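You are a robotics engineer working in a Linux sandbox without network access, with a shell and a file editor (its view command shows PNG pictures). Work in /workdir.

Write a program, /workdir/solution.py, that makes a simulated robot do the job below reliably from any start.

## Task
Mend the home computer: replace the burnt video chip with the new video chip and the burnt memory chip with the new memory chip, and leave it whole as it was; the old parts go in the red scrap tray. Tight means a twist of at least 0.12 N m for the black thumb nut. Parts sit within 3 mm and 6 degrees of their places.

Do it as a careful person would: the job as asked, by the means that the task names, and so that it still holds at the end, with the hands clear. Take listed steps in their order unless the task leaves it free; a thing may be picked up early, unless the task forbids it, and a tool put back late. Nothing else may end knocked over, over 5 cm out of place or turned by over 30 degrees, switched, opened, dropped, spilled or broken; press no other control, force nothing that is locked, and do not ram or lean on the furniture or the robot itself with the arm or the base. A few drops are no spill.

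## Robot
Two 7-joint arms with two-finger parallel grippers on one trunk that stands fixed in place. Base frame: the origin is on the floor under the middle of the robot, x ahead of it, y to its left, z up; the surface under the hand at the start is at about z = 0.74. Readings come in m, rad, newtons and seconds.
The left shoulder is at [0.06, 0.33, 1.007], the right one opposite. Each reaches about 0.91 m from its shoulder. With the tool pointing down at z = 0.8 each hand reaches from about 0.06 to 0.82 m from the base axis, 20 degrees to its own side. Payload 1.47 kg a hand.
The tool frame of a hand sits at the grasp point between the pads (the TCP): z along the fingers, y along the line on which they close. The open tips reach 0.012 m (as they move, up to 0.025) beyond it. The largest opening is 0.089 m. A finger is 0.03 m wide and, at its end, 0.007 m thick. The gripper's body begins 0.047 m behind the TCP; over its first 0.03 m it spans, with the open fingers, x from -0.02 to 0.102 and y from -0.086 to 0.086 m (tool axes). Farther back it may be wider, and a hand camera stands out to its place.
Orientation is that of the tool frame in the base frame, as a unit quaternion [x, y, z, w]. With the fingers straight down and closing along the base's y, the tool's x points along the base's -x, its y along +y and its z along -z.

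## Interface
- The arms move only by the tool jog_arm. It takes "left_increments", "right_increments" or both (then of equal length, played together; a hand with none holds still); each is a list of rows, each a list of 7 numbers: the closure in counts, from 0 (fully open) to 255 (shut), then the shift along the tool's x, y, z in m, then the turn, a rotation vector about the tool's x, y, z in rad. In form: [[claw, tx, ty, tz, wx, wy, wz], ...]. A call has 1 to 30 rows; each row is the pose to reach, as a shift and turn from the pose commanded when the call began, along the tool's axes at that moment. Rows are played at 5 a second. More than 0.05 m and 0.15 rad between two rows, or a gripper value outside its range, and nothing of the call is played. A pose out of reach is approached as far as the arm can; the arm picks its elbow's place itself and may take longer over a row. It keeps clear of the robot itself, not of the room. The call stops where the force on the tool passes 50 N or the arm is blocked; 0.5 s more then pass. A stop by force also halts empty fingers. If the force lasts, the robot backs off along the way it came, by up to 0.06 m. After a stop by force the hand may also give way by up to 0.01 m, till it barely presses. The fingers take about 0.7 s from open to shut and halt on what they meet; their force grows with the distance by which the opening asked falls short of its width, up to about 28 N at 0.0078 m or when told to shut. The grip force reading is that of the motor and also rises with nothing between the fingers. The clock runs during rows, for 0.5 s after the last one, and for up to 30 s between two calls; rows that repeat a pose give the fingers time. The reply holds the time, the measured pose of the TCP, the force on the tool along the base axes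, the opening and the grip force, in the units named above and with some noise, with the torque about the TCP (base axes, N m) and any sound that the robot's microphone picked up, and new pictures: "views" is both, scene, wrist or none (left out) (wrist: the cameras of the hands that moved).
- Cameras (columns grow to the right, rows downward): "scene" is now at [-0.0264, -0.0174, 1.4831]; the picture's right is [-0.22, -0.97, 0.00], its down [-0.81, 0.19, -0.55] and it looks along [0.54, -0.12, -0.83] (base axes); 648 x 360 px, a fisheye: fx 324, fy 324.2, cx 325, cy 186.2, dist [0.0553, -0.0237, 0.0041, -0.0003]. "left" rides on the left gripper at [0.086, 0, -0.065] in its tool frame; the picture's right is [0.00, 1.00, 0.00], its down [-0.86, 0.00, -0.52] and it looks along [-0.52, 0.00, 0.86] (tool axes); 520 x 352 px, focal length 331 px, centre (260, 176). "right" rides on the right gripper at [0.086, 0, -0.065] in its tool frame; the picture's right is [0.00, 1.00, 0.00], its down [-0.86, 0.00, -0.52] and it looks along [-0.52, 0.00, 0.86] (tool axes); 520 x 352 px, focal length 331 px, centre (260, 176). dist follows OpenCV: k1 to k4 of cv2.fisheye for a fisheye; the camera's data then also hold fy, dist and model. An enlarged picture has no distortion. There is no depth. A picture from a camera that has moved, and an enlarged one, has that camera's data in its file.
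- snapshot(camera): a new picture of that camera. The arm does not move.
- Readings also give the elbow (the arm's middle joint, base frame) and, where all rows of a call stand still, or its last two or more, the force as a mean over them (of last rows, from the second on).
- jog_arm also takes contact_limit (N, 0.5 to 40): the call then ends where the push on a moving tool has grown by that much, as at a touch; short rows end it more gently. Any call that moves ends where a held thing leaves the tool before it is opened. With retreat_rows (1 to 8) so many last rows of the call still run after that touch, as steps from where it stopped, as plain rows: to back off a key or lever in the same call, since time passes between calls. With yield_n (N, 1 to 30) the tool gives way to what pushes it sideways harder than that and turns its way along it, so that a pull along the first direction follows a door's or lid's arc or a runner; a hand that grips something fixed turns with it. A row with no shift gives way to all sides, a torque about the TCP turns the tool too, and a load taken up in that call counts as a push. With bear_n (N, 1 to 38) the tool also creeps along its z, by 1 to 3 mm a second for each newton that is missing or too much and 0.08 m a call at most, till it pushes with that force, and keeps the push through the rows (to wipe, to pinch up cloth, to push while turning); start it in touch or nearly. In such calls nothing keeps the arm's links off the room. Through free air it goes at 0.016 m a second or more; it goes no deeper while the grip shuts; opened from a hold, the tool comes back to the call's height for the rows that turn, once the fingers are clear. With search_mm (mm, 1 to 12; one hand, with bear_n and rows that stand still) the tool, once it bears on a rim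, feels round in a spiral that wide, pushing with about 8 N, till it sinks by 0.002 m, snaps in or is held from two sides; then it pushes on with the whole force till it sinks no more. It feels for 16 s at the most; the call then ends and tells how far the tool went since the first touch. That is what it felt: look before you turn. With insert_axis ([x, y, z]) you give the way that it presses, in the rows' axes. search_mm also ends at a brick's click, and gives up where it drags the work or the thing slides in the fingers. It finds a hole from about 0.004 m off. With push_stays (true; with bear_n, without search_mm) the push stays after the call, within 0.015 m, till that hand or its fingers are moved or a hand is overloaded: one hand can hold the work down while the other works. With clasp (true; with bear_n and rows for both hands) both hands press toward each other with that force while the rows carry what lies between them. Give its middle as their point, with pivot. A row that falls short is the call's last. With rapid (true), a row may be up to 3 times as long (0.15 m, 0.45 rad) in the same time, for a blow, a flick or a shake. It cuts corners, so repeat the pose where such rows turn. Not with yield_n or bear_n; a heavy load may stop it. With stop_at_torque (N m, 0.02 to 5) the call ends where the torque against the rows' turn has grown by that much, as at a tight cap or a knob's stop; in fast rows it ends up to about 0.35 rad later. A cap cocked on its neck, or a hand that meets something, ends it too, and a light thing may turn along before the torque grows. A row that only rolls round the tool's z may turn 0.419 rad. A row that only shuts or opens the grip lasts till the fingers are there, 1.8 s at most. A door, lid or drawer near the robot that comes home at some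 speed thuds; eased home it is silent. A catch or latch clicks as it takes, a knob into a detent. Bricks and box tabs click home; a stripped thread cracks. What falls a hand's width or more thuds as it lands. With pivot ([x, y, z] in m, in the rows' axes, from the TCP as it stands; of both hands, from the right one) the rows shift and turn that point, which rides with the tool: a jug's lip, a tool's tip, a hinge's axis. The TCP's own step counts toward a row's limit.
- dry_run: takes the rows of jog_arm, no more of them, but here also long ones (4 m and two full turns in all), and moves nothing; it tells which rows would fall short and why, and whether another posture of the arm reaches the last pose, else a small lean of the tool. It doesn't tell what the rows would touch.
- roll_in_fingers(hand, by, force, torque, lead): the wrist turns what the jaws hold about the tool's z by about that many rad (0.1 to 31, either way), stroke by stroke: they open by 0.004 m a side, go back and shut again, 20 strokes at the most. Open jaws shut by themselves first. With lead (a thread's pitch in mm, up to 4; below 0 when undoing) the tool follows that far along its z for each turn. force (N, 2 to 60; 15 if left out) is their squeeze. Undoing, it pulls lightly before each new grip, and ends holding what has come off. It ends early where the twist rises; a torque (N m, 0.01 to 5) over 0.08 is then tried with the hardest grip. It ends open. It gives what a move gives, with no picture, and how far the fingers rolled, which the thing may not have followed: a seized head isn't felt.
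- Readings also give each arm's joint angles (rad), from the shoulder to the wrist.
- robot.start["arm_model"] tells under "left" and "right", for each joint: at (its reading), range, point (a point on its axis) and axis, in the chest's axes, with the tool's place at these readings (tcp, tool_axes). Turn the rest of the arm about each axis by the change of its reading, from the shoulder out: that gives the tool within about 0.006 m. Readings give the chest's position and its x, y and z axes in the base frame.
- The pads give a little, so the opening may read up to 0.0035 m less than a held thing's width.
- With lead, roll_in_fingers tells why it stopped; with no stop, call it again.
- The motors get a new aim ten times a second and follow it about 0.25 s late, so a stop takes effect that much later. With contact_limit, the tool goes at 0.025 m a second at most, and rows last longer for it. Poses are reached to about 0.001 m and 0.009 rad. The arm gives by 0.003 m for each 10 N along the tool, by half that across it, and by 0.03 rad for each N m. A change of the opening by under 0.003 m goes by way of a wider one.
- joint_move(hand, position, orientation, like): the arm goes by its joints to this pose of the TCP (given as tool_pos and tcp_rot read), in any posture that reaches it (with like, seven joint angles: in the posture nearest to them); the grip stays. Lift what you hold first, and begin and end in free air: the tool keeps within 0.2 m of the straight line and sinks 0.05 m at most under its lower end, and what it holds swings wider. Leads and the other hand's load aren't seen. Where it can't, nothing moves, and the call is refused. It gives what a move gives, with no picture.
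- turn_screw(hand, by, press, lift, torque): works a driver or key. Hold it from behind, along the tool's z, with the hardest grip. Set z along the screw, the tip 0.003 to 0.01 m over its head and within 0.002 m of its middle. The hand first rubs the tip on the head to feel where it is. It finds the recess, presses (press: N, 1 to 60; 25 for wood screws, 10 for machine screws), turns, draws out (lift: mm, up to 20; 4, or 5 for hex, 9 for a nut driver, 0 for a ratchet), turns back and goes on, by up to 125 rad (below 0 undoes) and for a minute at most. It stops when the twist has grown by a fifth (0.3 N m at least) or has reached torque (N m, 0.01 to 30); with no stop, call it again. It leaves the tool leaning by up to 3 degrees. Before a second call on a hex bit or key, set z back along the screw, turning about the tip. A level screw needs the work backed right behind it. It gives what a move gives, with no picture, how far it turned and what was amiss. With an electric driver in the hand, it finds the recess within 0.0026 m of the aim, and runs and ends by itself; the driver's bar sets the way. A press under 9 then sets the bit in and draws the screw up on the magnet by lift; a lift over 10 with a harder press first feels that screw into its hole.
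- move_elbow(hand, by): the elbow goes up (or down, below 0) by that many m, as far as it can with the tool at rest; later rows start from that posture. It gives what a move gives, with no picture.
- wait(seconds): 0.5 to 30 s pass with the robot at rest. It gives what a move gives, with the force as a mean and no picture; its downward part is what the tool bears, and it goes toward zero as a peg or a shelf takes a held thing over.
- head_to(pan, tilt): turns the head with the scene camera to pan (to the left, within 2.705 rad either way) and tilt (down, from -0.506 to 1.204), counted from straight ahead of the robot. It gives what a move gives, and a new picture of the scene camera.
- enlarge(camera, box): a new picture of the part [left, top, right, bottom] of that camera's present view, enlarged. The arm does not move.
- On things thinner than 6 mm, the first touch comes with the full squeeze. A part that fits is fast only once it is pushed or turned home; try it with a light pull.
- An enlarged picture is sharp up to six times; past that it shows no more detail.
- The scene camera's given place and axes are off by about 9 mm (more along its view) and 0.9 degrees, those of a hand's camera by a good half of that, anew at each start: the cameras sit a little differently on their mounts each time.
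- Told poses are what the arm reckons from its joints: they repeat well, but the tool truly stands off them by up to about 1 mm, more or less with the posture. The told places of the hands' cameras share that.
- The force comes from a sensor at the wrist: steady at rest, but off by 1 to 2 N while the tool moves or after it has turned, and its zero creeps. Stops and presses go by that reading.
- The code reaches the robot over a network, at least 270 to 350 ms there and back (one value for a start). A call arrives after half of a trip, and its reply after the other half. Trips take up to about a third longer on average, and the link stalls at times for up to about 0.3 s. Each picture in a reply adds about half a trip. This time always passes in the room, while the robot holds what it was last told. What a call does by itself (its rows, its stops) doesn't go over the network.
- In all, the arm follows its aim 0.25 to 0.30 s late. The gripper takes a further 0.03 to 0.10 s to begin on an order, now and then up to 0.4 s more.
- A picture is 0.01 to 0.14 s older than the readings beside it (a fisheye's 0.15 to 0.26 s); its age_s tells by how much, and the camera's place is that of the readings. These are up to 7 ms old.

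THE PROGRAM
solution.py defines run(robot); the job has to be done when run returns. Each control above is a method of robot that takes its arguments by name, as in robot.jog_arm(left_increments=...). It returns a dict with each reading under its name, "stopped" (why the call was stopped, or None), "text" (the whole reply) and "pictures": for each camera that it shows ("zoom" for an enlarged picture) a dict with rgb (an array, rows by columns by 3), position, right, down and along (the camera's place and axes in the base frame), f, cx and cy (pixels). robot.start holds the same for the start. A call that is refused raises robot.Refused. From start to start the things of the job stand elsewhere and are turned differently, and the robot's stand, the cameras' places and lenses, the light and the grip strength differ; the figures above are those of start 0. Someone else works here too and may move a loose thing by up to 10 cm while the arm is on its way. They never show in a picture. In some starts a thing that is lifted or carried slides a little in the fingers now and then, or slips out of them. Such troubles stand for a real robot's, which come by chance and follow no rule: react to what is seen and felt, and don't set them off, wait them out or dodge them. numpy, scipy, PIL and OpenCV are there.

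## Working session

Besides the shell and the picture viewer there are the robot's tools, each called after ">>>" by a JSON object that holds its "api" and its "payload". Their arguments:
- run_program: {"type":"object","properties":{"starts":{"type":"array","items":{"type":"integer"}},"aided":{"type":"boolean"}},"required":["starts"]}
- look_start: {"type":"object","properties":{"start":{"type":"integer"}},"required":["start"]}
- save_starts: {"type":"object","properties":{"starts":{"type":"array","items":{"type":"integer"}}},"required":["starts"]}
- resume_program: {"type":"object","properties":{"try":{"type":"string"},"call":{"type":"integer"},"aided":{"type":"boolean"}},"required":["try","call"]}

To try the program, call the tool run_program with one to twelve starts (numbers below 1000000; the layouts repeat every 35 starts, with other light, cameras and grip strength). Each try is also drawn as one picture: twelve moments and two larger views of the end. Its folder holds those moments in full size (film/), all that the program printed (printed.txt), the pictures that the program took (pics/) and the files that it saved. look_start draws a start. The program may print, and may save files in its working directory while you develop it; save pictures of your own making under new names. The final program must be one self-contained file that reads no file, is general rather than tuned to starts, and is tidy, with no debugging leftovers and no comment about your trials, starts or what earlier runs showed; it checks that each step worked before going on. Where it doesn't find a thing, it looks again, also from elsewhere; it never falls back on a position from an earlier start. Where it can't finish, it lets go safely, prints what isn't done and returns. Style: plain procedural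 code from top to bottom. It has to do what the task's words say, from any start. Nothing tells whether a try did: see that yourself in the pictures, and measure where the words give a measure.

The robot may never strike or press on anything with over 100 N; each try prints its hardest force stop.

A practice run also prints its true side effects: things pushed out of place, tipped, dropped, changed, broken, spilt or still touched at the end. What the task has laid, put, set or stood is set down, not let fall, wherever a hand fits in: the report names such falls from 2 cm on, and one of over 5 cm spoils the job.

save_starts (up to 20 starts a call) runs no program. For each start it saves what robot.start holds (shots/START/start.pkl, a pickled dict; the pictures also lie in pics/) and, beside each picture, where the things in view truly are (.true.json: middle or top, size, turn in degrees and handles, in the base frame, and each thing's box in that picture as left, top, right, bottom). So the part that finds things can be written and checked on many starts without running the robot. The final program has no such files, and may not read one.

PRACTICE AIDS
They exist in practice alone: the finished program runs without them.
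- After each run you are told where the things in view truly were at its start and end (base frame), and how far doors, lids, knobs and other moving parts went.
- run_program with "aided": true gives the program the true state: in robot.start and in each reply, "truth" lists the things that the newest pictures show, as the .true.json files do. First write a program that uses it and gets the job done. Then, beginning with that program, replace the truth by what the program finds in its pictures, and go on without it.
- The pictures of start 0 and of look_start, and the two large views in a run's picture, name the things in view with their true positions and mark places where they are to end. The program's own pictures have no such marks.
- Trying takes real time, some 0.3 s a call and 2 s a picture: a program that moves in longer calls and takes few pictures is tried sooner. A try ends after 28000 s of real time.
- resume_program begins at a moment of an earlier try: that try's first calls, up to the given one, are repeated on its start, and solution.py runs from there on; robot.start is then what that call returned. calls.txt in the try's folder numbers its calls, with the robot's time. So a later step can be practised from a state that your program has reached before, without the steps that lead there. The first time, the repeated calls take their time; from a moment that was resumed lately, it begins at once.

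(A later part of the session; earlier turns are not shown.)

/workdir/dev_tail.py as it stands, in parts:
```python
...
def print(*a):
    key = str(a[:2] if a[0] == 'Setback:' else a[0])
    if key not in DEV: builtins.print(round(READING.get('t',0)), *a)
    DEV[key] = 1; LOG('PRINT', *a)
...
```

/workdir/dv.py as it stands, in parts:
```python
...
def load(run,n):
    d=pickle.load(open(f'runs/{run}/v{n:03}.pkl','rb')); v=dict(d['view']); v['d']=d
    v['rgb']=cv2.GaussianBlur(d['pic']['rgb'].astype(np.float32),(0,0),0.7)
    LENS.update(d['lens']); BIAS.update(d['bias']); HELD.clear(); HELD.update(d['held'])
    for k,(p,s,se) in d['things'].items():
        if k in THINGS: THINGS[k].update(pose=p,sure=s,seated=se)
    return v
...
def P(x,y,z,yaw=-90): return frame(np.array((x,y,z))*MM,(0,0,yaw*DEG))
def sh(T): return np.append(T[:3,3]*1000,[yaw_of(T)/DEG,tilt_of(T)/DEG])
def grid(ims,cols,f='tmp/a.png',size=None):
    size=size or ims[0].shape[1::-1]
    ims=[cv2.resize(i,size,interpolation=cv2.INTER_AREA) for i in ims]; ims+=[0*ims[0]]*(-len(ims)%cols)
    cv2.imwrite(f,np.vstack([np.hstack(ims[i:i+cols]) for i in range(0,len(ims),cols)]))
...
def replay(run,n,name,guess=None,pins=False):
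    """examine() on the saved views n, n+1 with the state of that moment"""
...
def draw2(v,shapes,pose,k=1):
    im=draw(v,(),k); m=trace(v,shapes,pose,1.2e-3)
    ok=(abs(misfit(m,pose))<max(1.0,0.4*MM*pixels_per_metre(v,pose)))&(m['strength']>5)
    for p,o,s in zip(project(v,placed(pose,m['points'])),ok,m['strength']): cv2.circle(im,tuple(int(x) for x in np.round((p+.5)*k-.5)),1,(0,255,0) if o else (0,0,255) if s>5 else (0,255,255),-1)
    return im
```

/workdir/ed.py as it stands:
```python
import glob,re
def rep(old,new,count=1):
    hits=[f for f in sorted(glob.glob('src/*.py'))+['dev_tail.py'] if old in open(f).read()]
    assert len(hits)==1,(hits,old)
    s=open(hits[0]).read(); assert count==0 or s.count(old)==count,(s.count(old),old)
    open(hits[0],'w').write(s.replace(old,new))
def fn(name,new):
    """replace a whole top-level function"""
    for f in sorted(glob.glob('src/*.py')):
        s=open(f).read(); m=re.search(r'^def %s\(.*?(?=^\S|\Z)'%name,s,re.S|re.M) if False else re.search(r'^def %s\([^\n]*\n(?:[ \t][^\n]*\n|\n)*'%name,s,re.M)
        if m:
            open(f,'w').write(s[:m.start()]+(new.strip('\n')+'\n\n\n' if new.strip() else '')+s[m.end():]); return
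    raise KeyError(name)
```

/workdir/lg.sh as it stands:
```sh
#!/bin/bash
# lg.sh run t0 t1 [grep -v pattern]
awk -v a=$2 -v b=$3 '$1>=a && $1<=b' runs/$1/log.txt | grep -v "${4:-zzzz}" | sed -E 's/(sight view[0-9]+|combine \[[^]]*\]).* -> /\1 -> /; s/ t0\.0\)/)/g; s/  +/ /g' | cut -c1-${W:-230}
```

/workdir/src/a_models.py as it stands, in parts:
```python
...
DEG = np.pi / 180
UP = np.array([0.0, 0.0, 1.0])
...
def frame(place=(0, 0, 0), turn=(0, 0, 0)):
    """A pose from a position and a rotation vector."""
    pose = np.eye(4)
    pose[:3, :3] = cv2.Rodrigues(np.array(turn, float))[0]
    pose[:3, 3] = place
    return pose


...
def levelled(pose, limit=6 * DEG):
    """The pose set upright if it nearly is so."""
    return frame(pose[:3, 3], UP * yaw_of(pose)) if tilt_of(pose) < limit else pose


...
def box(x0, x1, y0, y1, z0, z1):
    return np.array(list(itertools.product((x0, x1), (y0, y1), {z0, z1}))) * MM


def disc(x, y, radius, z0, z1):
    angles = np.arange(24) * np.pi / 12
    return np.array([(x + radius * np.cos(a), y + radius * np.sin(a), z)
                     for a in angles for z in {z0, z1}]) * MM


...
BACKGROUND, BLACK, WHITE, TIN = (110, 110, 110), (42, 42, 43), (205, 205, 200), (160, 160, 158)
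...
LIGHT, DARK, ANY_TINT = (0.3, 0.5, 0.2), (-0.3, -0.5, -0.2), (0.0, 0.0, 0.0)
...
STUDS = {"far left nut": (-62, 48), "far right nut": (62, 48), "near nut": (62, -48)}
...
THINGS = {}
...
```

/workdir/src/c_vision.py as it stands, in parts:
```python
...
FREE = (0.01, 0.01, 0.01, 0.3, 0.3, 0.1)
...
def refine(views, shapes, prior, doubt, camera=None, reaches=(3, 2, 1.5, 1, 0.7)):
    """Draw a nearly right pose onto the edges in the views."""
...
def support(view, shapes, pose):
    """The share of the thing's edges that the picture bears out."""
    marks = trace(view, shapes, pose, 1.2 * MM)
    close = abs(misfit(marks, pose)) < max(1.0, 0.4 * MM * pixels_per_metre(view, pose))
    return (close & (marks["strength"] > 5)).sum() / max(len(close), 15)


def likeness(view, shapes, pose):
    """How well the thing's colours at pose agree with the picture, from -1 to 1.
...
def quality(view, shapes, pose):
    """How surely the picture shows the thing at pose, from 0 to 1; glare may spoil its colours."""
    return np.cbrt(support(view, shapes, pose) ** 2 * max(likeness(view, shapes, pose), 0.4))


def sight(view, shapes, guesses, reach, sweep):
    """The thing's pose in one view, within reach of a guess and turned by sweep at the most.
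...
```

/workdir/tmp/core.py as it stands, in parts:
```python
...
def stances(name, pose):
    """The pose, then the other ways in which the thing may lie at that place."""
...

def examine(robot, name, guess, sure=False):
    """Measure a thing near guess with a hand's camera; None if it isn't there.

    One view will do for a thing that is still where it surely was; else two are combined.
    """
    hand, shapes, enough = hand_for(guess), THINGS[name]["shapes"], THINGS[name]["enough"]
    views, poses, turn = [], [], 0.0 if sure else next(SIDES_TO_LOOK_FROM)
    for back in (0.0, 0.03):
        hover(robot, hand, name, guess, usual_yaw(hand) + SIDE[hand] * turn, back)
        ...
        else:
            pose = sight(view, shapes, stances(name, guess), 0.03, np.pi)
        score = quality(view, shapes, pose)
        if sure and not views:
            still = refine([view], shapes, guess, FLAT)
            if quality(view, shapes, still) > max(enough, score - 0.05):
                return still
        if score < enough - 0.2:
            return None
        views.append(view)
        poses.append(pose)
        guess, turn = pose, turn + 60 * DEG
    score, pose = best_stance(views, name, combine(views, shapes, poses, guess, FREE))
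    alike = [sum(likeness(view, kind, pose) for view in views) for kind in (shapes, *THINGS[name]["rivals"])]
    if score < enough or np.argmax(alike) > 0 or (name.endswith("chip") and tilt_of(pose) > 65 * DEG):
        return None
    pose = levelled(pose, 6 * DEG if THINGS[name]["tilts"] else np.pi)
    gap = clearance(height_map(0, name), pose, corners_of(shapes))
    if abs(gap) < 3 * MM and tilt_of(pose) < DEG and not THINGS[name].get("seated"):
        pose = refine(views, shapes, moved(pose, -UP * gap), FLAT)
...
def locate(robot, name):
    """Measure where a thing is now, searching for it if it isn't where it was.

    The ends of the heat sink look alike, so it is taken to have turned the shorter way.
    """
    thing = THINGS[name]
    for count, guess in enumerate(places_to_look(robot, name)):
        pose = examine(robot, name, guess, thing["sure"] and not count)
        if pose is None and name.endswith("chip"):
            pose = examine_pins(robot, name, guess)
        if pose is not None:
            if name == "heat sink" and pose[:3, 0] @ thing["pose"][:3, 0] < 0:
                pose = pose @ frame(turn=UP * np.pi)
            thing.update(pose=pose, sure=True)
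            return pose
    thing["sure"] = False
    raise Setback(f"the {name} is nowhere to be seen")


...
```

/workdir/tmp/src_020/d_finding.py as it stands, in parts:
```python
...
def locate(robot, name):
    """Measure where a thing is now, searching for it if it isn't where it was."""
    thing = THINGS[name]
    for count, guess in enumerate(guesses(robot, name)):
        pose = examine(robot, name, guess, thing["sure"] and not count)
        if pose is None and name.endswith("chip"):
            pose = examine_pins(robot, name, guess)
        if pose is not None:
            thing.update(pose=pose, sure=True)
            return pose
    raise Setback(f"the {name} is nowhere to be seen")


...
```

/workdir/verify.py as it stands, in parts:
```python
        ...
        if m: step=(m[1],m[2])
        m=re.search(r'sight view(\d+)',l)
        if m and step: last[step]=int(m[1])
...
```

```bash
cd /workdir && grep -n "shield" runs/032_start71/log.txt | cut -c1-220 | head -24; sed -n 150,196p src/a_models.py
```

```text
51: 373.4  >>> take_off shield call 132 real 473
52: 373.4  plan_proper_grip shield -> [left (665.2 68.0 811.1 y-90.1 t-0.0) 0.0040]  
53: 385.8  take shield [..] -> None (0.3 -0.7 58.6 y0.1 t-0.2) op 0.0041 
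294:1507.5  >>> fit shield call 768 real 1642
298:1527.8  examine shield (544.2 306.0 740.0 y-90.1 t0.0) True -> (574.7 354.1 740.0 y90.1 t0.0) T[[574 353 764] y-90.0 t0 z[0.74, 0.788]] cpu9.4
299:1527.8  plan_proper_grip shield -> [left (574.7 354.1 799.1 y90.1 t0.0) 0.0040]  
300:1541.3  take shield [..] -> None (-0.3 -0.1 59.7 y0.0 t0.0) op 0.0041 cpu9.4
304:1603.5  PRINT Setback: the shield needs a better grip
307:1612.3  PRINT Setback: the shield slipped out of the fingers
308:1612.3  >>> fit shield call 836 real 1715
312:1622.0  examine shield (529.9 304.7 740.0 y-90.0 t0.0) False -> (537.0 305.4 740.0 y-92.9 t0.0) T[[537 307 764] y87.0 t0 z[0.74, 0.788]] cpu2.2
313:1622.0  plan_proper_grip shield -> [left (537.0 305.4 799.1 y-92.9 t0.0) 0.0040]  
314:1635.6  take shield [..] -> None (0.6 -0.1 59.4 y0.2 t-0.4) op 0.0041 cpu2.2
318:1701.2  PRINT Setback: the shield needs a better grip
321:1713.1  >>> fit shield call 910 real 1781
323:1715.5  examine shield (438.9 -168.8 740.0 y-90.2 t0.0) True -> (439.0 -170.2 740.0 y-90.3 t0.0) T[[ 439 -169  764] y90.0 t0 z[0.74, 0.788]] 
324:1715.5  plan_proper_grip shield -> [left (439.0 -170.2 799.1 y-90.3 t-0.0) 0.0040]  
325:1726.2  take shield [..] -> None (0.2 -0.9 59.3 y-0.0 t-0.3) op 0.0041 
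329:1791.4  PRINT Setback: the shield needs a better grip
332:1803.1  >>> fit shield call 980 real 1836
334:1805.8  examine shield (439.8 -168.9 740.0 y-90.0 t0.0) True -> (439.5 -170.6 740.0 y-89.9 t0.0) T[[ 440 -168  764] y90.0 t0 z[0.74, 0.788]] 
335:1805.8  plan_proper_grip shield -> [left (439.5 -170.6 799.1 y-89.9 t-0.0) 0.0040]  
336:1816.0  take shield [..] -> None (-0.1 0.2 59.2 y0.1 t-0.2) op 0.0041 
340:1881.3  PRINT Setback: the shield needs a better grip

def span_of(shapes):
    return np.linalg.norm(np.ptp(corners_of(shapes), axis=0))


def middle_of(shapes, pose):
    return placed(pose, (corners_of(shapes).min(axis=0) + corners_of(shapes).max(axis=0)) / 2)


def chip_shapes(length, colour, burnt=False):
    half = length / 2
    shapes = [(box(0.5 - half, half - 0.5, -8, 8, 0, 5), None, None),
              (box(-half, half, -7, 7, 4, 9), BLACK, None),
              (box(-0.29 * length, 0.395 * length, -5.1, 5.1, 9, 9), colour, LIGHT),
              (disc(3.6 - half, 0, 2.95, 9, 9), WHITE, LIGHT)]
    if burnt:
        for size, shade in ((7, BROWN), (5, (48, 41, 36))):
            blotch = disc(0, 0, size, 9, 9) * [length / 28, 1, 1]
            shapes.append((blotch + [0.08 * length * MM, 0, 0], shade, None))
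    return shapes


def shield_shapes():
    shapes = [(box(-74, 74, -60, 60, 0, 31), None, None)]
    shapes += [(box(-52, 50, y - 16, y + 16, 31, 31), TIN, None) for y in (-28, 28)]
    for x, y in itertools.product(range(-44, 41, 7), (-28, 28)):
        shapes.append((box(x, x + 2.5, y - 10, y + 10, 31, 31), (80, 80, 78), DARK))
    shapes += [(disc(x, y, 3.5, 31, 31), (80, 80, 78), DARK) for x, y in STUDS.values()]
    return shapes + [(box(-20, 20, -2, 2, 31, 49), None, None)]


def nut_shapes():
    side, face, bore = (28, 28, 29), (40, 39, 42), (6, 6, 6)
    return [(disc(0, 0, 2.75, 0, 0), bore, DARK), (disc(0, 0, 6.4, 0, 0), face, ANY_TINT),
            (disc(0, 0, 6.4, 0, 5), side, ANY_TINT), (disc(0, 0, 10, 5, 5), face, ANY_TINT),
            (disc(0, 0, 10, 5, 16), side, ANY_TINT), (disc(0, 0, 10, 16, 16), face, ANY_TINT),
            (disc(0, 0, 2.75, 16, 16), bore, DARK)]


def sink_shapes():
    metal, gaps = (125, 48, 38), (58, 20, 16)
    fins = [(box(-19, 19, y - 0.95, y + 0.95, 18, 18), metal, (1.0, -0.5, 0.0)) for y in range(-10, 11, 5)]
    return [(box(-19, 19, -11, 11, 0, 18), metal, REDDER), (box(-19, 19, -11, 11, 18, 18), gaps, None)] + fins


def clock_shapes():
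    bracket = [box(41.5, 44, -14, 14, 0, 4.8), box(35, 44, -14, -11.5, 0, 4.8), box(35, 44, 11.5, 14, 0, 4.8)]
```

```bash
cd /workdir && cat dv.py; sed -n 294,299p runs/032_start71/log.txt | cut -c1-250; W=250 ./lg.sh 032_start102 448 500 | head -20
```

```text
import pickle,glob,sys,os,time
for f in sorted(glob.glob('src/*.py')): exec(compile(open(f).read(),f,'exec'))
np.set_printoptions(precision=2,suppress=True,linewidth=170)
list_things(); BENCH['places']=map_points(MAP_REACH, MAP_CELL)+MAP_MIDDLE; BENCH['heights']=np.float32(map_points(MAP_REACH, MAP_CELL)[..., 2] + BENCH_Z)
def load(run,n):
    d=pickle.load(open(f'runs/{run}/v{n:03}.pkl','rb')); v=dict(d['view']); v['d']=d
    v['rgb']=cv2.GaussianBlur(d['pic']['rgb'].astype(np.float32),(0,0),0.7)
    LENS.update(d['lens']); BIAS.update(d['bias']); HELD.clear(); HELD.update(d['held'])
    for k,(p,s,se) in d['things'].items():
        if k in THINGS: THINGS[k].update(pose=p,sure=s,seated=se)
    return v
def draw(v,items=(),k=1):
    im=cv2.resize((255*(v['d']['pic']['rgb'][:,:,::-1]/255.)**0.75).astype('u1'),None,fx=k,fy=k,interpolation=cv2.INTER_CUBIC)
    for shapes,pose in items:
        if isinstance(shapes,str): shapes=THINGS[shapes]['shapes']
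        m=trace(v,shapes,pose,1e-3)
        for p in project(v,placed(pose,m['points'])): cv2.circle(im,tuple(int(x) for x in np.round((p+.5)*k-.5)),1 if k>1 else 0,(0,0,255),-1)
    return im
def P(x,y,z,yaw=-90): return frame(np.array((x,y,z))*MM,(0,0,yaw*DEG))
def sh(T): return np.append(T[:3,3]*1000,[yaw_of(T)/DEG,tilt_of(T)/DEG])
def grid(ims,cols,f='tmp/a.png',size=None):
    size=size or ims[0].shape[1::-1]
    ims=[cv2.resize(i,size,interpolation=cv2.INTER_AREA) for i in ims]; ims+=[0*ims[0]]*(-len(ims)%cols)
    cv2.imwrite(f,np.vstack([np.hstack(ims[i:i+cols]) for i in range(0,len(ims),cols)]))
def state(run,call=None):
    fs=sorted(glob.glob(f'runs/{run}/s*.pkl')); f=fs[-1] if call is None else f'runs/{run}/s{call:04}.pkl'
    d=pickle.load(open(f,'rb')); list_things()
    for k,t in d.pop('THINGS').items(): THINGS[k].update({a:t[a] for a in ('pose','sure','seated') if a in t})
    if 'PLAIN' in d: BENCH['bare']=d.pop('PLAIN')['bench']
    SURVEYS[:]=d.pop('SURVEYS',[])
    for k,x in d.items(): globals()[k].clear(); globals()[k].update(x)
    BENCH['places']=map_points(MAP_REACH, MAP_CELL)+MAP_MIDDLE
def replay(run,n,name,guess=None,pins=False):
    """examine() on the saved views n, n+1 with the state of that moment"""
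    t=pickle.load(open(f'runs/{run}/v{n:03}.pkl','rb'))['t']
    calls=[int(l.split()[-3]) for l in open(f'runs/{run}/log.txt') if '>>>' in l and float(l.split()[0])<=t]
    state(run,calls[-1]); map_bench(SURVEYS[0])
    vs=[load(run,n+k) for k in range(3 if pins else 2)]; load(run,n); it=iter(vs); g=globals()
    g['hover']=lambda *a,**k:None; g['look']=lambda *a,**k:next(it); g['hand_for']=lambda p:vs[0]['camera']
    r=(examine_pins if pins else examine)(None,name,THINGS[name]['pose'] if guess is None else guess)
    if r is not None: THINGS[name].update(pose=r,sure=True)
    return r,vs
def draw2(v,shapes,pose,k=1):
    im=draw(v,(),k); m=trace(v,shapes,pose,1.2e-3)
    ok=(abs(misfit(m,pose))<max(1.0,0.4*MM*pixels_per_metre(v,pose)))&(m['strength']>5)
    for p,o,s in zip(project(v,placed(pose,m['points'])),ok,m['strength']): cv2.circle(im,tuple(int(x) for x in np.round((p+.5)*k-.5)),1,(0,255,0) if o else (0,0,255) if s>5 else (0,255,255),-1)
    return im
1507.5  >>> fit shield call 768 real 1642
1514.7  sight view96 [..] [(544.2 306.0 740.0 y-90.1 t0.0) (544.2 312.4 755.5 y0.0 t15.0) (544.2 299.7 755.5 y0.0 t15.0) (537.8 306.0 759.2 y0.0 t15.0)] 0.0300 3.1416 -> (574.9 354.2 739.6 y90.0 t0.1) sup 0.96 like 0.89 cpu8.7
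1527.8  sight view97 [..] [(574.9 354.2 739.6 y90.0 t0.1)] 0.0200 0.2618 -> (574.7 354.1 740.1 y90.0 t0.1) sup 0.96 like 0.84 
1527.8  combine [view96 view97] [..] [(574.9 354.2 739.6 y90.0 t0.1) (574.7 354.1 740.1 y90.0 t0.1)] (574.7 354.1 740.1 y90.0 t0.1) [0.0100 0.0100 0.0100 0.3000] -> (574.7 354.3 739.7 y90.0 t0.0) 0.96/0.89 0.96/0.84 
1527.8  examine shield (544.2 306.0 740.0 y-90.1 t0.0) True -> (574.7 354.1 740.0 y90.1 t0.0) T[[574 353 764] y-90.0 t0 z[0.74, 0.788]] cpu9.4
1527.8  plan_proper_grip shield -> [left (574.7 354.1 799.1 y90.1 t0.0) 0.0040]  
 448.8 changes view18 shield -> [(495.3 92.6 740.0 y0.0) (660.2 -97.4 756.0 y0.0)] 
 448.8 candidates [view19 view20] shield False -> [(504.7 100.4 740.0 y95.0)] cpu18.4
 475.3 sight view21 -> (499.4 98.7 748.0 y94.7 t7.7) sup 0.96 like 0.81 cpu8.2
 488.2 sight view22 -> (499.4 98.5 748.0 y94.7 t7.8) sup 0.96 like 0.79 
 488.2 combine [view21 view22] -> (499.4 98.5 748.2 y94.6 t7.7) 0.96/0.80 0.96/0.79 
 488.2 examine shield (495.3 92.6 740.0 y0.0) False -> (499.4 98.5 748.2 y94.6 t7.7) T[[496 97 772] y-85.0 t8 z[0.74, 0.804]] cpu8.8
 488.2 plan_proper_grip shield -> None 
 488.2 plan_any_grip shield [..] -> [left (494.1 98.2 804.8 y4.6 t-0.2) 0.0400] 
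```

```bash
cd /workdir && sed -n 1,300p src/c_vision.py
```

```text
# ---------------------------------------------------------------- seeing

LENS = {}        # per camera: its shift, its turn and its focal error
FIRST_VIEW = {}  # per hand: the picture of the start
LENS_DOUBT = (0.005, 0.005, 0.005, 0.01, 0.01, 0.01, 0.01)
# How far a pose may be off: along and about the thing's own axes.
FREE = (0.01, 0.01, 0.01, 0.3, 0.3, 0.1)
FLAT = (0.01, 0.01, 1e-5, 1e-5, 1e-5, 0.1)
GRIPPED = (0.0005, 0.0003, 0.003, 0.003, 0.03, 0.003)
SLID_DOWN = (1e-5, 0.0003, 0.003, 0.003, 0.003, 0.003)
TONE_MIX = np.array([[0.33, 0.34, 0.33], [0.9, -0.9, 0.0], [0.35, 0.35, -0.7]], np.float32).T
RIM_WEIGHT = 0.1
BEYOND_DOUBT = 0.83  # the quality of a fit that ends a search


def view_from(picture, camera):
    """A picture made ready for measuring; a hand's picture knows where its fingers are."""
    told = np.eye(4)
    told[:3] = np.column_stack([picture[key] for key in ("right", "down", "along", "position")])
    view = {"camera": camera, "told": moved(told, BIAS[camera]), "f": picture["f"],
            "centre": np.array([picture["cx"], picture["cy"]]) - 0.5,
            "rgb": cv2.GaussianBlur(picture["rgb"].astype(np.float32), (0, 0), 0.7),
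            "clear": np.ones(picture["rgb"].shape[:2], np.uint8)}
    if camera in SIDE:
        view["tool"] = tool_of(camera)
        view["told"][:3, 3] = placed(view["tool"], CAMERA_MOUNT)
        for block in finger_blocks(READING[camera + "_opening"]):
            hull = cv2.convexHull(project(view, placed(view["tool"], block)).astype(np.int32))
            cv2.fillConvexPoly(view["clear"], hull, 0)
    return view


def eye_of(view, lens=None):
    """The camera's pose, corrected by lens: its shift, its turn and its focal error."""
    lens = LENS[view["camera"]] if lens is None else lens
    return view["told"] @ frame(lens[:3], lens[3:6])


def project(view, points, lens=None):
    lens = LENS[view["camera"]] if lens is None else lens
    eye = eye_of(view, lens)
    local = (points - eye[:3, 3]) @ eye[:3, :3]
    depth = np.maximum(local[..., 2:], 0.005)
    return view["centre"] + view["f"] * (1 + lens[6]) * local[..., :2] / depth


def sample(image, pixels, smooth=True):
    """The image's values at an array (rows by columns by 2) of pixels; 0 outside it."""
    return cv2.remap(image, pixels.astype(np.float32), None,
                     cv2.INTER_LINEAR if smooth else cv2.INTER_NEAREST)


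def pixels_per_metre(view, pose):
    return view["f"] / np.linalg.norm(pose[:3, 3] - view["told"][:3, 3])


def far_to_near(view, shapes, pose):
    """The shapes in the order in which they cover one another.

    Seen from the side or from below, a thing is known by the outline of its solid bodies.
    """
    eye = between(pose, eye_of(view))[:3, 3] - UP * shapes[-1][0][:, 2].max()
    if eye[2] < 0.3 * np.linalg.norm(eye):
        shapes = [(points, colour, tint or ANY_TINT if np.ptp(points[:, 2]) else tint)
                  for points, colour, tint in shapes if colour]
    return shapes if eye[2] > 0 else shapes[::-1]


def paint(outlines, size):
    """An image holding, per pixel, the number (from 1) of the topmost outline."""
    image = np.zeros(size, np.uint8)
    for number, corners in enumerate(outlines, 1):
        hull = cv2.convexHull(np.round(np.clip(corners, -9000, 9000) * 16).astype(np.int32))
        cv2.fillConvexPoly(image, hull, number, shift=4)
    return image


def tones(rgb):
    """Brightness and two colour differences, on a scale on which light and shade only add."""
    return np.log(np.asarray(rgb, np.float32) + 25) @ TONE_MIX


def map_points(reach, cell):
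    """The points of a square map, counted from its middle."""
    steps = np.arange(-round(reach / cell), round(reach / cell) + 1) * cell
    return np.dstack([*np.meshgrid(steps, steps), np.zeros((len(steps),) * 2)])


def from_above(view, plane, reach, cell):
    """The picture redrawn as a map of the x-y plane of a frame, and where it is valid."""
    pixels = project(view, placed(plane, map_points(reach, cell)))
    blur = max(0.4 * cell * pixels_per_metre(view, plane), 0.3)
    ground = sample(cv2.GaussianBlur(view["rgb"], (0, 0), blur), pixels)
    inner = cv2.erode(view["clear"], np.ones((3, 3)), borderValue=0)
    valid = sample(inner, pixels, smooth=False) > 0
    ground[~valid] = np.median(ground[valid], axis=0) if valid.any() else BACKGROUND
    return tones(ground), valid


def cast(view, points, plane):
    """Where the points appear on the map of that plane."""
    inward = np.linalg.inv(plane)
    eye = placed(inward, eye_of(view)[:3, 3])
    rays = placed(inward, points) - eye
    return eye[:2] - rays[:, :2] * eye[2] / rays[:, 2:]


def template(view, shapes, pose, middle, cell):
    """How the thing would look on the map round middle, and how much each tone there counts.

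    Of the rim round the thing only the brightness counts, for it may lie on any colour.
    """
    shapes = far_to_near(view, shapes, pose)
    outlines = [cast(view, placed(pose, points), frame(middle)) / cell for points, _, _ in shapes]
    half = np.minimum(np.abs(np.vstack(outlines)).max(axis=0).astype(int) + 3, 150)
    size = 2 * half + 1
    numbers = paint([3 * (corners + half) + 1 for corners in outlines], 3 * size[::-1])
    colours = np.array([(*(colour or BACKGROUND), colour is not None)
                        for colour in [None] + [shape[1] for shape in shapes]], np.float32)
    image = cv2.resize(colours[numbers], tuple(size), interpolation=cv2.INTER_AREA)
    cover = image[..., 3] ** 2
    rim = RIM_WEIGHT * cv2.dilate(cover, np.ones((5, 5)))
    return tones(cv2.GaussianBlur(image[..., :3], (0, 0), 0.6)), np.dstack([np.maximum(cover, rim), cover, cover])


def correlation(ground, image, weights):
    """How well a weighted template agrees with every place of a map, from -1 to 1."""
    area = weights[..., 0].sum()
    image[..., 0] -= (weights * image)[..., 0].sum() / area
    overlap = sum(cv2.filter2D(ground[..., c], -1, (weights * image)[..., c]) for c in range(3))
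    energy = (cv2.filter2D(ground[..., 0] ** 2, -1, weights[..., 0])
              - cv2.filter2D(ground[..., 0], -1, weights[..., 0]) ** 2 / area
              + cv2.filter2D((ground[..., 1:] ** 2).sum(axis=2), -1, weights[..., 1]))
    return 2 * overlap / (energy + (weights * image ** 2).sum())


def match(view, shapes, pose, reach, turns, fineness=1, count=1):
    """The best level shifts (within reach) and turns of pose, as (score, pose), best first."""
    span, middle = span_of(shapes), middle_of(shapes, pose)
    cell = min(span / 24, 2 * MM) / fineness
    ground, _ = from_above(view, frame(middle), reach + 0.7 * span, cell)
    poses = [swung(pose, middle, turn) for turn in turns]
    scores = np.array([correlation(ground, *template(view, shapes, p, middle, cell)) for p in poses])
    shifts = map_points(reach + 0.7 * span, cell)
    best = np.where(abs(shifts).max(axis=2) <= reach, scores.max(axis=0), -1)
    found = []
    while len(found) < count and best.max() > -1:
        row, column = np.unravel_index(best.argmax(), best.shape)
        shift = shifts[row, column]
        found.append((best[row, column], moved(poses[scores[:, row, column].argmax()], shift)))
        best[np.linalg.norm(shifts - shift, axis=2) < 0.4 * span] = -1
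    return found


def spot(view, shapes, pose, reach, sweep, count):
    """Match coarsely, then finely round each of the best places; sweep is the widest turn."""
    turns = np.arange(-sweep, min(sweep + DEG, np.pi - DEG), (15 if span_of(shapes) < 0.17 else 5) * DEG)
    fine = np.unique(np.arange(-3, 4) * min(sweep, 2.5 * DEG))
    return [match(view, shapes, rough, 4 * MM, fine, 2)[0]
            for _, rough in match(view, shapes, pose, reach, turns, 1, count)]


def trace(view, shapes, pose, reach):
    """Look for the thing's visible edges within reach of where pose puts them.

    Gives points of the thing, their outward directions in the picture, the pixels at
    which an edge was found and how strong it was.
    """
    shapes = far_to_near(view, shapes, pose)
    outlines = [project(view, placed(pose, points)) for points, _, _ in shapes]
    numbers = paint(outlines, view["clear"].shape)
    rows = [np.zeros((1, 9))]
    for number, ((points, _, tint), corners) in enumerate(zip(shapes, outlines), 1):
        ring = cv2.convexHull(corners.astype(np.float32), returnPoints=False)[:, 0]
        if tint is None or len(ring) < 3:
            continue
        ring = np.append(ring, ring[0])
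        sides = np.diff(corners[ring], axis=0)
        lengths = np.linalg.norm(sides, axis=1) + 1e-9
        ends = np.append(0, np.cumsum(lengths))
        along = np.arange(1.0, ends[-1], max(2.5, ends[-1] / 150))
        side = np.searchsorted(ends, along) - 1
        spots = np.column_stack([np.interp(along, ends, points[ring, c]) for c in range(3)])
        outward = sides[side, ::-1] * [1, -1] / lengths[side, None]
        rows.append(np.column_stack([spots, outward, np.tile([*tint, number], (len(along), 1))]))
    rows = np.vstack(rows)
    pixels = project(view, placed(pose, rows[:, :3]))
    around = pixels[:, None] + rows[:, None, 3:5] * np.array([-2, 0, 2])[:, None]
    seen = ((sample(numbers, around, smooth=False).max(axis=1) <= rows[:, 8]) & (rows[:, 8] > 0)
            & sample(cv2.erode(view["clear"], np.ones((5, 5)), borderValue=0), around, False).all(axis=1))
    steps = np.arange(-1, 1.01, 0.05) * max(reach * pixels_per_metre(view, pose), 2.5)
    line = pixels[:, None] + rows[:, None, 3:5] * steps[:, None]
    line = np.clip(line, 1, np.array(numbers.shape[::-1]) - 2)
    nudge = 0.75 * rows[:, None, 3:5]
    drop = sample(view["rgb"], line - nudge) - sample(view["rgb"], line + nudge)
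    drop = np.where(rows[:, 5:8].any(axis=1)[:, None], np.maximum((drop * rows[:, None, 5:8]).sum(axis=2), 0),
                    np.linalg.norm(drop @ TONE_MIX, axis=2))
    peak = (drop * (1 - 0.5 * (steps / steps[-1]) ** 2)).argmax(axis=1)
    strength = drop[np.arange(len(drop)), peak]
    near = np.maximum(drop - 0.5 * strength[:, None], 0) * (abs(steps - steps[peak, None]) < 2.5)
    offset = (near @ steps) / (near.sum(axis=1) + 1e-9)
    edges = pixels + rows[:, 3:5] * offset[:, None]
    return {"view": view, "points": rows[seen, :3], "outward": rows[seen, 3:5],
            "edges": edges[seen], "strength": strength[seen]}


def misfit(marks, pose, lens=None):
    """How many pixels each traced edge lies off the thing at pose."""
    pixels = project(marks["view"], placed(pose, marks["points"]), lens)
    return ((pixels - marks["edges"]) * marks["outward"]).sum(axis=1)


def solve(traces, pose, prior, doubt, camera=None, slack=1.0):
    """The pose that fits the traced edges, given how far it may be from the prior.

    doubt holds that for the shifts along and turns about the thing's own axes. With a
    camera, its lens correction is fitted as well. slack is the pixel scale of outliers.
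    """
    change = between(prior, pose)
    values, scale = np.append(change[:3, 3], turn_of(change)), np.array(doubt)
    if camera:
        values, scale = np.append(values, LENS[camera]), np.append(scale, LENS_DOUBT)

    def errors(v):
        trial = prior @ frame(v[:3], v[3:6])
        return np.concatenate([misfit(marks, trial, v[6:] if camera else None) for marks in traces])

    trust = np.concatenate([np.clip((marks["strength"] - 2) / 10, 0, 1)
                            * min(1, 100 / (len(marks["strength"]) + 1)) for marks in traces])
    for _ in range(4):
        now = errors(values)
        slope = np.column_stack([errors(values + 1e-4 * step) - now for step in np.diag(scale)]) * 1e4
        weighted = slope.T * trust / (1 + (now / slack) ** 2)
        step = np.linalg.solve(weighted @ slope + np.eye(len(scale)), weighted @ now + values / scale)
        values = values - step * scale
    if camera:
        LENS[camera] = values[6:]
    return prior @ frame(values[:3], values[3:6])


def refine(views, shapes, prior, doubt, camera=None, reaches=(3, 2, 1.5, 1, 0.7)):
    """Draw a nearly right pose onto the edges in the views."""
    pose = prior
    for reach in reaches:
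        traces = [trace(view, shapes, pose, reach * MM) for view in views]
        slack = max(0.6, 0.3 * reach * MM * pixels_per_metre(views[0], pose))
        pose = solve(traces, pose, prior, doubt, camera, slack)
    return pose


def support(view, shapes, pose):
    """The share of the thing's edges that the picture bears out."""
    marks = trace(view, shapes, pose, 1.2 * MM)
    close = abs(misfit(marks, pose)) < max(1.0, 0.4 * MM * pixels_per_metre(view, pose))
    return (close & (marks["strength"] > 5)).sum() / max(len(close), 15)


def likeness(view, shapes, pose):
    """How well the thing's colours at pose agree with the picture, from -1 to 1.

    Brightness is taken relative to its neighbourhood, so that glare and shadows matter little.
    """
    middle = middle_of(shapes, pose)
    cell = max(span_of(shapes) / 150, 0.7 * MM)
    drawn, weights = template(view, shapes, pose, middle, cell)
    half = np.array(drawn.shape[:2]) // 2
    window = tuple(slice(half.max() - side, half.max() + side + 1) for side in half)
    shown, valid = (layer[window] for layer in from_above(view, frame(middle), half.max() * cell, cell))
    weights = weights * valid[..., None]
    for image in (drawn, shown):
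        level = cv2.blur(weights[..., 0] * image[..., 0], (31, 31))
        image[..., 0] -= level / (cv2.blur(weights[..., 0], (31, 31)) + 1e-6)
    power = (weights * drawn ** 2).sum() * (weights * shown ** 2).sum()
    return (weights * drawn * shown).sum() / np.sqrt(power + 1e-6)


def quality(view, shapes, pose):
    """How surely the picture shows the thing at pose, from 0 to 1; glare may spoil its colours."""
    return np.cbrt(support(view, shapes, pose) ** 2 * max(likeness(view, shapes, pose), 0.4))


def sight(view, shapes, guesses, reach, sweep):
    """The thing's pose in one view, within reach of a guess and turned by sweep at the most.

    The guesses are tried for as long as nothing fits well. Slots and fins repeat and
    two ends may look alike, so those near misses of the best fit are tried too.
    """
    def judged(pose):
        pose = refine([view], shapes, pose, FREE)
        return quality(view, shapes, pose), pose

    score, best = judged(guesses[0])
    for guess in guesses:
        for _, pose in spot(view, shapes, guess, reach, sweep, 2) if score < BEYOND_DOUBT else ():
            score, best = max((score, best), judged(pose), key=first)
    misses = [frame(np.array(shift) * MM) for shift in ((-7, 0, 0), (7, 0, 0), (0, -5, 0), (0, 5, 0))]
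    misses.append(frame(turn=UP * np.pi))
    while True:
```

```bash
cd /workdir && sed -n 300,325p src/c_vision.py; cat > tmp/q1.py <<'E'
exec(open('dv.py').read())
ims=[]
for run,ns,p in (('032_start71',(96,97),P(574.7,354.1,740,90.1)),('032_start102',(21,22),None)):
    for n in ns:
        v=load(run,n); shapes=THINGS['shield']['shapes']
        q=p if p is not None else sight(v,shapes,stances('shield',P(495,92,740,0)),0.03,np.pi)
        for t in (0,np.pi):
            r=refine([v],shapes,q@frame(turn=UP*t),FREE)
            print(run,n,sh(r),'sup %.3f like %.3f q %.3f'%(support(v,shapes,r),likeness(v,shapes,r),quality(v,shapes,r)))
            if t==0: ims.append(draw2(v,shapes,r))
grid(ims,2)
E
python3 tmp/q1.py
```

```text
    while True:
        rival, pose = max((judged(best @ miss) for miss in misses[:4 + (sweep > 30 * DEG)]), key=first)
        if rival < score + 0.02:
            return best
        score, best = rival, pose


def combine(views, shapes, poses, prior, doubt, camera=None):
    """One pose that fits several views, each of which has shown the thing at its own pose."""
    traces = [trace(view, shapes, pose, 1.5 * MM) for view, pose in zip(views, poses)]
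    pose = solve(traces, prior, prior, doubt, camera, slack=20)
    return refine(views, shapes, pose, doubt, camera, (2, 1.5, 1, 0.7, 0.7))


# ---------------------------------------------------------------- seeing a chip that hides its label
# An overturned chip is known by the even beat of its two rows of pins and by the black
# body between them.

PIN_CELL = 2.54 * MM / 5


def pin_maps(view, plane, reach):
    """Maps of the evidence for pins in a row along the plane's x, and for a black body."""
    ground, valid = from_above(view, plane, reach, PIN_CELL)
    light, hue = ground[..., 0], ground[..., 1:]
    ripple = light - cv2.blur(light, (5, 1))
032_start71 96 [574.91 354.22 739.65  89.99   0.06] sup 0.963 like 0.892 q 0.939
032_start71 96 [574.96 352.89 739.51 -90.04   0.07] sup 0.950 like 0.882 q 0.927
032_start71 97 [574.7  354.14 740.08  90.01   0.08] sup 0.958 like 0.836 q 0.916
032_start71 97 [574.72 352.69 740.04 -90.     0.11] sup 0.963 like 0.852 q 0.925
032_start102 21 [499.36  98.69 747.96  94.68   7.68] sup 0.960 like 0.805 q 0.906
032_start102 21 [499.48  97.3  747.87 -85.32   7.69] sup 0.954 like 0.822 q 0.908
032_start102 22 [499.55  97.08 747.95 -85.34   7.84] sup 0.976 like 0.808 q 0.916
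032_start102 22 [499.42  98.55 747.96  94.65   7.8 ] sup 0.957 like 0.792 q 0.898
```

View /workdir/tmp/a.png

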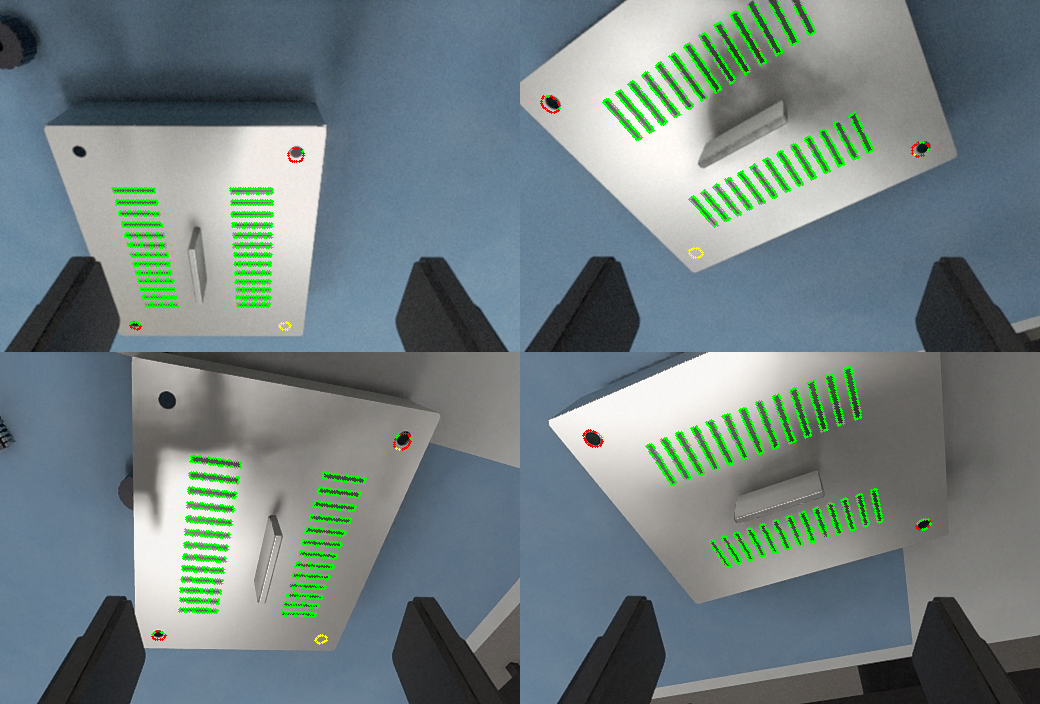

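```bash
cd /workdir && grep -n "STUDS =" src/a_models.py && cat > tmp/e2.py <<'E'
from ed import *
rep('''    shapes += [(disc(x, y, 3.5, 31, 31), (80, 80, 78), DARK) for x, y in STUDS.values()]
    return shapes + [(box(-20, 20, -2, 2, 31, 49), None, None)]
''','''    return shapes + shield_corner_shapes()[4:] + [(box(-20, 20, -2, 2, 31, 49), None, None)]
''')
rep('''def shield_shapes():''','''def shield_corner_shapes():
    """The four corners of the shield's top, then the holes in three of them."""
    corners = itertools.product(*(set(axis) for axis in zip(*STUDS.values())))
    return ([(disc(x, y, 6, 31, 31), TIN, None) for x, y in corners]
            + [(disc(x, y, 2.8, 31, 31), (80, 80, 78), DARK) for x, y in STUDS.values()])


def shield_shapes():''')
E
PYTHONPATH=. python3 tmp/e2.py; cat > tmp/q1.py <<'E'
exec(open('dv.py').read())
import re
jobs=[]
for d in sorted(glob.glob('runs/03[012]_*'))+sorted(glob.glob('runs/02[5-9]_*')):
    try: L=open(d+'/log.txt').read().splitlines()
    except: continue
    for i,l in enumerate(L):
        if 'examine shield' in l and '-> None' not in l:
            m=re.search(r'-> \(([-\d.]+) ([-\d.]+) ([-\d.]+) y([-\d.]+) t([-\d.]+)',l)
            ns=[]
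            for k in range(i-1,i-4,-1):
                mm=re.search(r'sight view(\d+)',L[k])
                if mm: ns.append(int(mm.group(1)))
                elif 'combine' not in L[k]: break
            jobs.append((d[5:],ns,[float(x) for x in m.groups()]))
def work(j):
    run,ns,p=j; out=[]
    for n in ns:
        try: v=load(run,n)
        except Exception: continue
        shapes=THINGS['shield']['shapes']
        q=P(*p[:4]) if p[4]<1 else sight(v,shapes,stances('shield',P(*p[:4])),0.03,15*DEG)
        s=[]
        for t in (0,np.pi):
            r=refine([v],shapes,q@frame(turn=UP*t),FREE)
            s.append('%.2f(%.2f)'%(likeness(v,shield_corner_shapes(),r),support(v,shapes,r)))
        out.append('/'.join(s))
    return run+' '+' '.join(out)
from multiprocessing import Pool
with Pool(8) as p: r=p.map(work,jobs[:90])
print(' | '.join(x[2:].replace('_start',':') for x in r))
E
python3 tmp/q1.py
```

```text
135:STUDS = {"far left nut": (-62, 48), "far right nut": (62, 48), "near nut": (62, -48)}
0:140 0.83(1.00)/0.34(0.97) | 0:140 0.42(0.97)/0.19(0.97) | 0:141 0.84(1.00)/0.33(0.97) | 0:141 0.84(1.00)/0.50(0.97) 0.83(1.00)/0.31(0.97) | 0:141 0.45(0.97)/0.23(0.97) | 0:142 0.80(1.00)/0.50(0.97) 0.82(1.00)/0.32(0.97) | 0:142 0.82(1.00)/0.33(0.97) | 0:142 0.28(0.97)/0.20(0.97) | 0:143 0.84(1.00)/0.34(0.97) | 0:143 0.41(0.97)/0.17(0.97) | 0:144 0.82(0.99)/0.31(0.96) | 0:144 0.40(0.97)/0.18(0.97) | 0:145 0.82(1.00)/0.41(0.96) | 0:145 -0.15(0.97)/-0.09(0.96) | 0:146 0.83(1.00)/0.33(0.96) | 0:146 0.53(0.97)/0.29(0.97) | 0:147 0.82(1.00)/0.39(0.96) | 0:147 -0.18(0.97)/-0.18(0.96) | 0:148 0.83(1.00)/0.34(0.96) | 0:148 0.21(0.96)/0.02(0.97) | 0:150 0.83(1.00)/0.34(0.96) | 0:150 0.31(0.97)/0.20(0.97) | 0:152 0.83(1.00)/0.32(0.96) | 0:152 0.44(0.98)/0.28(0.97) | 0:153 0.84(1.00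)/0.37(0.97) | 0:153 0.42(0.97)/0.21(0.97) | 1:151 0.84(1.00)/0.35(0.97) | 1:151 0.40(0.98)/0.24(0.97) | 1:154 0.83(1.00)/0.41(0.96) | 1:154 0.26(0.96)/0.17(0.97) | 1:156 0.83(1.00)/0.40(0.96) | 1:156 -0.06(0.97)/-0.05(0.96) | 1:157 0.80(1.00)/0.41(0.96) | 1:157 -0.16(0.97)/-0.01(0.96) | 1:159 0.81(1.00)/0.32(0.97) | 1:159 0.43(0.97)/0.34(0.97) | 1:161 0.84(1.00)/0.38(0.97) | 1:161 0.84(1.00)/0.53(0.97) 0.86(1.00)/0.35(0.97) | 1:161 0.36(0.97)/0.20(0.97) | 1:163 0.83(1.00)/0.35(0.97) | 1:163 0.45(0.98)/0.14(0.97) | 1:164 0.83(1.00)/0.33(0.97) | 1:164 -0.20(0.97)/-0.12(0.96) | 1:165 0.84(1.00)/0.34(0.97) | 1:165 0.57(0.98)/0.26(0.97) | 1:169 0.83(1.00)/0.33(0.96) | 1:169 0.21(0.96)/0.08(0.96) | 1:172 0.81(1.00)/0.38(0.96) | 1:172 -0.15(0.97)/-0.04(0.96) | 1:173 0.83(1.00)/0.33(0.97) | 1:173 0.20(0.96)/0.14(0.97) | 2:102 0.53(0.97)/0.83(1.00) 0.36(0.97)/0.85(1.00) | 2:102 0.41(0.98)/0.87(1.00) 0.31(0.97)/0.83(1.00) | 2:102 0.35(0.97)/0.83(1.00) | 2:102 0.34(0.97)/0.83(1.00) | 2:102 0.34(0.96)/0.82(1.00) | 2:102 0.17(0.97)/0.83(1.00) 0.39(0.97)/0.83(1.00) | 2:102 0.34(0.97)/0.82(0.99) | 2:102 0.34(0.96)/0.82(1.00) | 2:102 0.35(0.96)/0.82(1.00) | 2:70 0.09(0.98)/0.16(0.97) 0.48(0.99)/0.29(0.97) | 2:71 0.49(0.97)/0.83(1.00) 0.28(0.97)/0.83(1.00) | 2:71 0.15(0.98)/0.81(1.00) 0.49(0.97)/0.86(1.00) | 2:71 0.36(0.96)/0.83(1.00) | 2:71 0.36(0.96)/0.83(1.00) | 2:71 0.37(0.96)/0.84(1.00) | 2:71 0.37(0.96)/0.83(1.00) | 2:71 0.80(0.99)/0.44(0.98) 0.74(1.00)/0.37(0.96) | 2:71 0.82(1.00)/0.50(0.96) 0.84(1.00)/0.37(0.96) | 2:71 0.80(1.00)/0.20(0.98) 0.83(1.00)/0.30(0.99) | 2:72 0.81(1.00)/0.26(0.98) 0.82(1.00)/0.41(0.97) | 2:72 0.83(1.00)/0.26(0.98) 0.82(1.00)/0.41(0.96) | 2:72 0.84(1.00)/0.35(0.97) | 2:72 0.17(0.96)/0.28(0.96) 0.38(0.98)/0.28(0.97) | 2:72 0.32(0.97)/0.12(0.97) | 2:73 0.83(1.00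)/0.32(0.97) | 2:73 0.44(0.97)/0.22(0.97) | 2:76 0.83(1.00)/0.31(0.97) | 2:76 0.26(0.97)/0.18(0.97) | 2:78 0.83(1.00)/0.32(0.97) | 2:78 0.15(0.97)/0.12(0.96) | 2:86 0.81(1.00)/0.39(0.96) | 2:86 0.82(1.00)/0.18(0.98) 0.81(1.00)/0.40(0.96) | 2:86 -0.21(0.97)/-0.12(0.95)
```

```bash
cd /workdir && cat > tmp/e3.py <<'E'
from ed import *
rep('''def examine(robot, name, guess, sure=False):''','''def right_way_round(views, name, pose):
    """The pose or its reverse, for a thing whose ends look alike.

    The shield has no hole in one corner. Failing that, the thing is taken to have turned the shorter way.
    """
    def evidence(trial):
        holes = [likeness(view, shield_corner_shapes(), trial) for view in views] if name == "shield" else 0
        return np.mean(holes) + 0.08 * trial[:3, 0] @ THINGS[name]["pose"][:3, 0]

    return max(pose, refine(views, THINGS[name]["shapes"], pose @ frame(turn=UP * np.pi), FREE), key=evidence)


def examine(robot, name, guess, sure=False):''')
rep('''        return None
    pose = levelled(pose, 6 * DEG if THINGS[name]["tilts"] else np.pi)''','''        return None
    if name in ("shield", "heat sink"):
        pose = right_way_round(views, name, pose)
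    pose = levelled(pose, 6 * DEG if THINGS[name]["tilts"] else np.pi)''')
rep('''    """Measure where a thing is now, searching for it if it isn't where it was.

    The ends of the heat sink look alike, so it is taken to have turned the shorter way.
    """
''','''    """Measure where a thing is now, searching for it if it isn't where it was."""
''')
rep('''            if name == "heat sink" and pose[:3, 0] @ thing["pose"][:3, 0] < 0:
                pose = pose @ frame(turn=UP * np.pi)
''','')
E
PYTHONPATH=. python3 tmp/e3.py; cat > tmp/q2.py <<'E'
exec(open('dv.py').read())
for run,n,g in (('032_start71',96,None),('032_start102',21,P(495.3,92.6,740,0))):
    r,vs=replay(run,n,'shield',g); print(sh(r))
E
python3 tmp/q2.py;  W=210 ./lg.sh 032_start75 485 830 "sight\|combine" | head -60
```

```text
[574.7  352.61 740.   -89.95   0.  ]
[499.59  97.   748.16 -85.37   7.78]
 490.0 PRINT Setback: the heat sink slipped out of the fingers
 490.0 >>> take_off heat sink call 202 real 573
 500.6 examine heat sink (612.4 27.5 752.0 y-90.2) False -> None T[[574 14 767] y106.0 t164 z[0.752, 0.781]] cpu3.2
 509.3 changes view24 heat sink -> [(576.6 14.9 752.0 y0.0) (623.0 -29.0 752.0 y0.0)] 
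 509.3 candidates [view25 view26] heat sink False -> [(749.6 -104.0 740.0 y-87.5) (722.9 -82.3 740.0 y-180.0) (750.5 -163.3 740.0 y-87.5) (585.6 13.8 740.0 y-65.0)] cpu2.9
 527.6 examine heat sink (576.6 14.9 752.0 y0.0) False -> None T[[574 14 767] y106.0 t164 z[0.752, 0.781]] cpu10.9
 540.6 examine heat sink (623.0 -29.0 752.0 y0.0) False -> None T[[574 14 767] y106.0 t164 z[0.752, 0.781]] cpu2.7
 563.4 examine heat sink (749.6 -104.0 740.0 y-87.5) False -> None T[[574 14 767] y106.0 t164 z[0.752, 0.781]] cpu2.8
 567.1 examine heat sink (722.9 -82.3 740.0 y-180.0) False -> None T[[574 14 767] y106.0 t164 z[0.752, 0.781]] cpu2.5
 575.1 candidates [view33] heat sink True -> [(711.3 -136.8 758.0 y-87.5) (704.6 -111.7 751.0 y75.0 t90.0) (731.1 -186.8 745.3 y0.0 t29.0) (733.9 -151.3 759.0 y-165.0 t90.0)] cpu8.7
 595.8 examine heat sink (711.3 -136.8 758.0 y-87.5) False -> None T[[574 14 767] y106.0 t164 z[0.752, 0.781]] cpu3.0
 606.1 examine heat sink (704.6 -111.7 751.0 y75.0 t90.0) False -> None T[[574 14 767] y106.0 t164 z[0.752, 0.781]] cpu8.7
 619.0 candidates [view38] heat sink True -> [(756.5 -117.0 758.0 y-97.5 t-0.0) (717.9 -188.2 758.0 y-7.5) (716.3 -160.1 745.3 y-5.0 t29.0) (715.8 -133.7 751.0 y-5.0 t90.0)] cpu8.4
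 638.4 examine heat sink (756.5 -117.0 758.0 y-97.5 t-0.0) False -> None T[[574 14 767] y106.0 t164 z[0.752, 0.781]] cpu10.6
 658.0 examine heat sink (717.9 -188.2 758.0 y-7.5) False -> None T[[574 14 767] y106.0 t164 z[0.752, 0.781]] cpu9.7
 669.3 candidates [view43] heat sink True -> [(589.1 15.2 751.0 y-67.5 t90.0) (726.1 -158.3 758.0 y-67.5) (729.1 -184.0 758.0 y-67.5) (712.3 -120.7 758.0 y-67.5)] cpu8.9
 687.5 examine heat sink (589.1 15.2 751.0 y-67.5 t90.0) False -> None T[[574 14 767] y106.0 t164 z[0.752, 0.781]] cpu8.2
 707.6 examine heat sink (726.1 -158.3 758.0 y-67.5) False -> None T[[574 14 767] y106.0 t164 z[0.752, 0.781]] cpu3.1
 718.1 candidates [view48] heat sink True -> [..] cpu8.7
 731.0 candidates [view49] heat sink True -> [..] cpu8.8
 743.4 joint_move left [1.805, -0.529, -2.039, 1.634, -0.485, 1.281, -1.721] [0.145, 0.38, -0.73, 1.644, 0.269, 1.22, -2.211]
 751.4 candidates [view50] heat sink True -> [(752.8 -128.0 758.0 y-177.5) (729.0 -174.5 758.0 y-180.0) (736.9 -148.8 758.0 y-172.5) (719.9 -126.9 759.0 y-95.0 t90.0)] cpu8.2
 772.4 examine heat sink (752.8 -128.0 758.0 y-177.5) False -> None T[[574 14 767] y106.0 t164 z[0.752, 0.781]] cpu9.7
 791.6 examine heat sink (729.0 -174.5 758.0 y-180.0) False -> None T[[574 14 767] y106.0 t164 z[0.752, 0.781]] cpu2.9
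 796.9 candidates [view55] heat sink True -> [..] cpu9.1
 796.9 PRINT Setback: the heat sink is nowhere to be seen
 796.9 >>> take_off heat sink call 312 real 1122
 818.3 examine heat sink (612.4 27.5 752.0 y-90.2) False -> (572.7 15.1 770.9 y-73.6 t-23.2) T[[574 14 767] y106.0 t164 z[0.752, 0.781]] cpu11.4
 818.3 plan_proper_grip heat sink -> None 
 818.3 PRINT Setback: no grip reaches the heat sink
 818.3 >>> take_off heat sink call 318 real 1211
```

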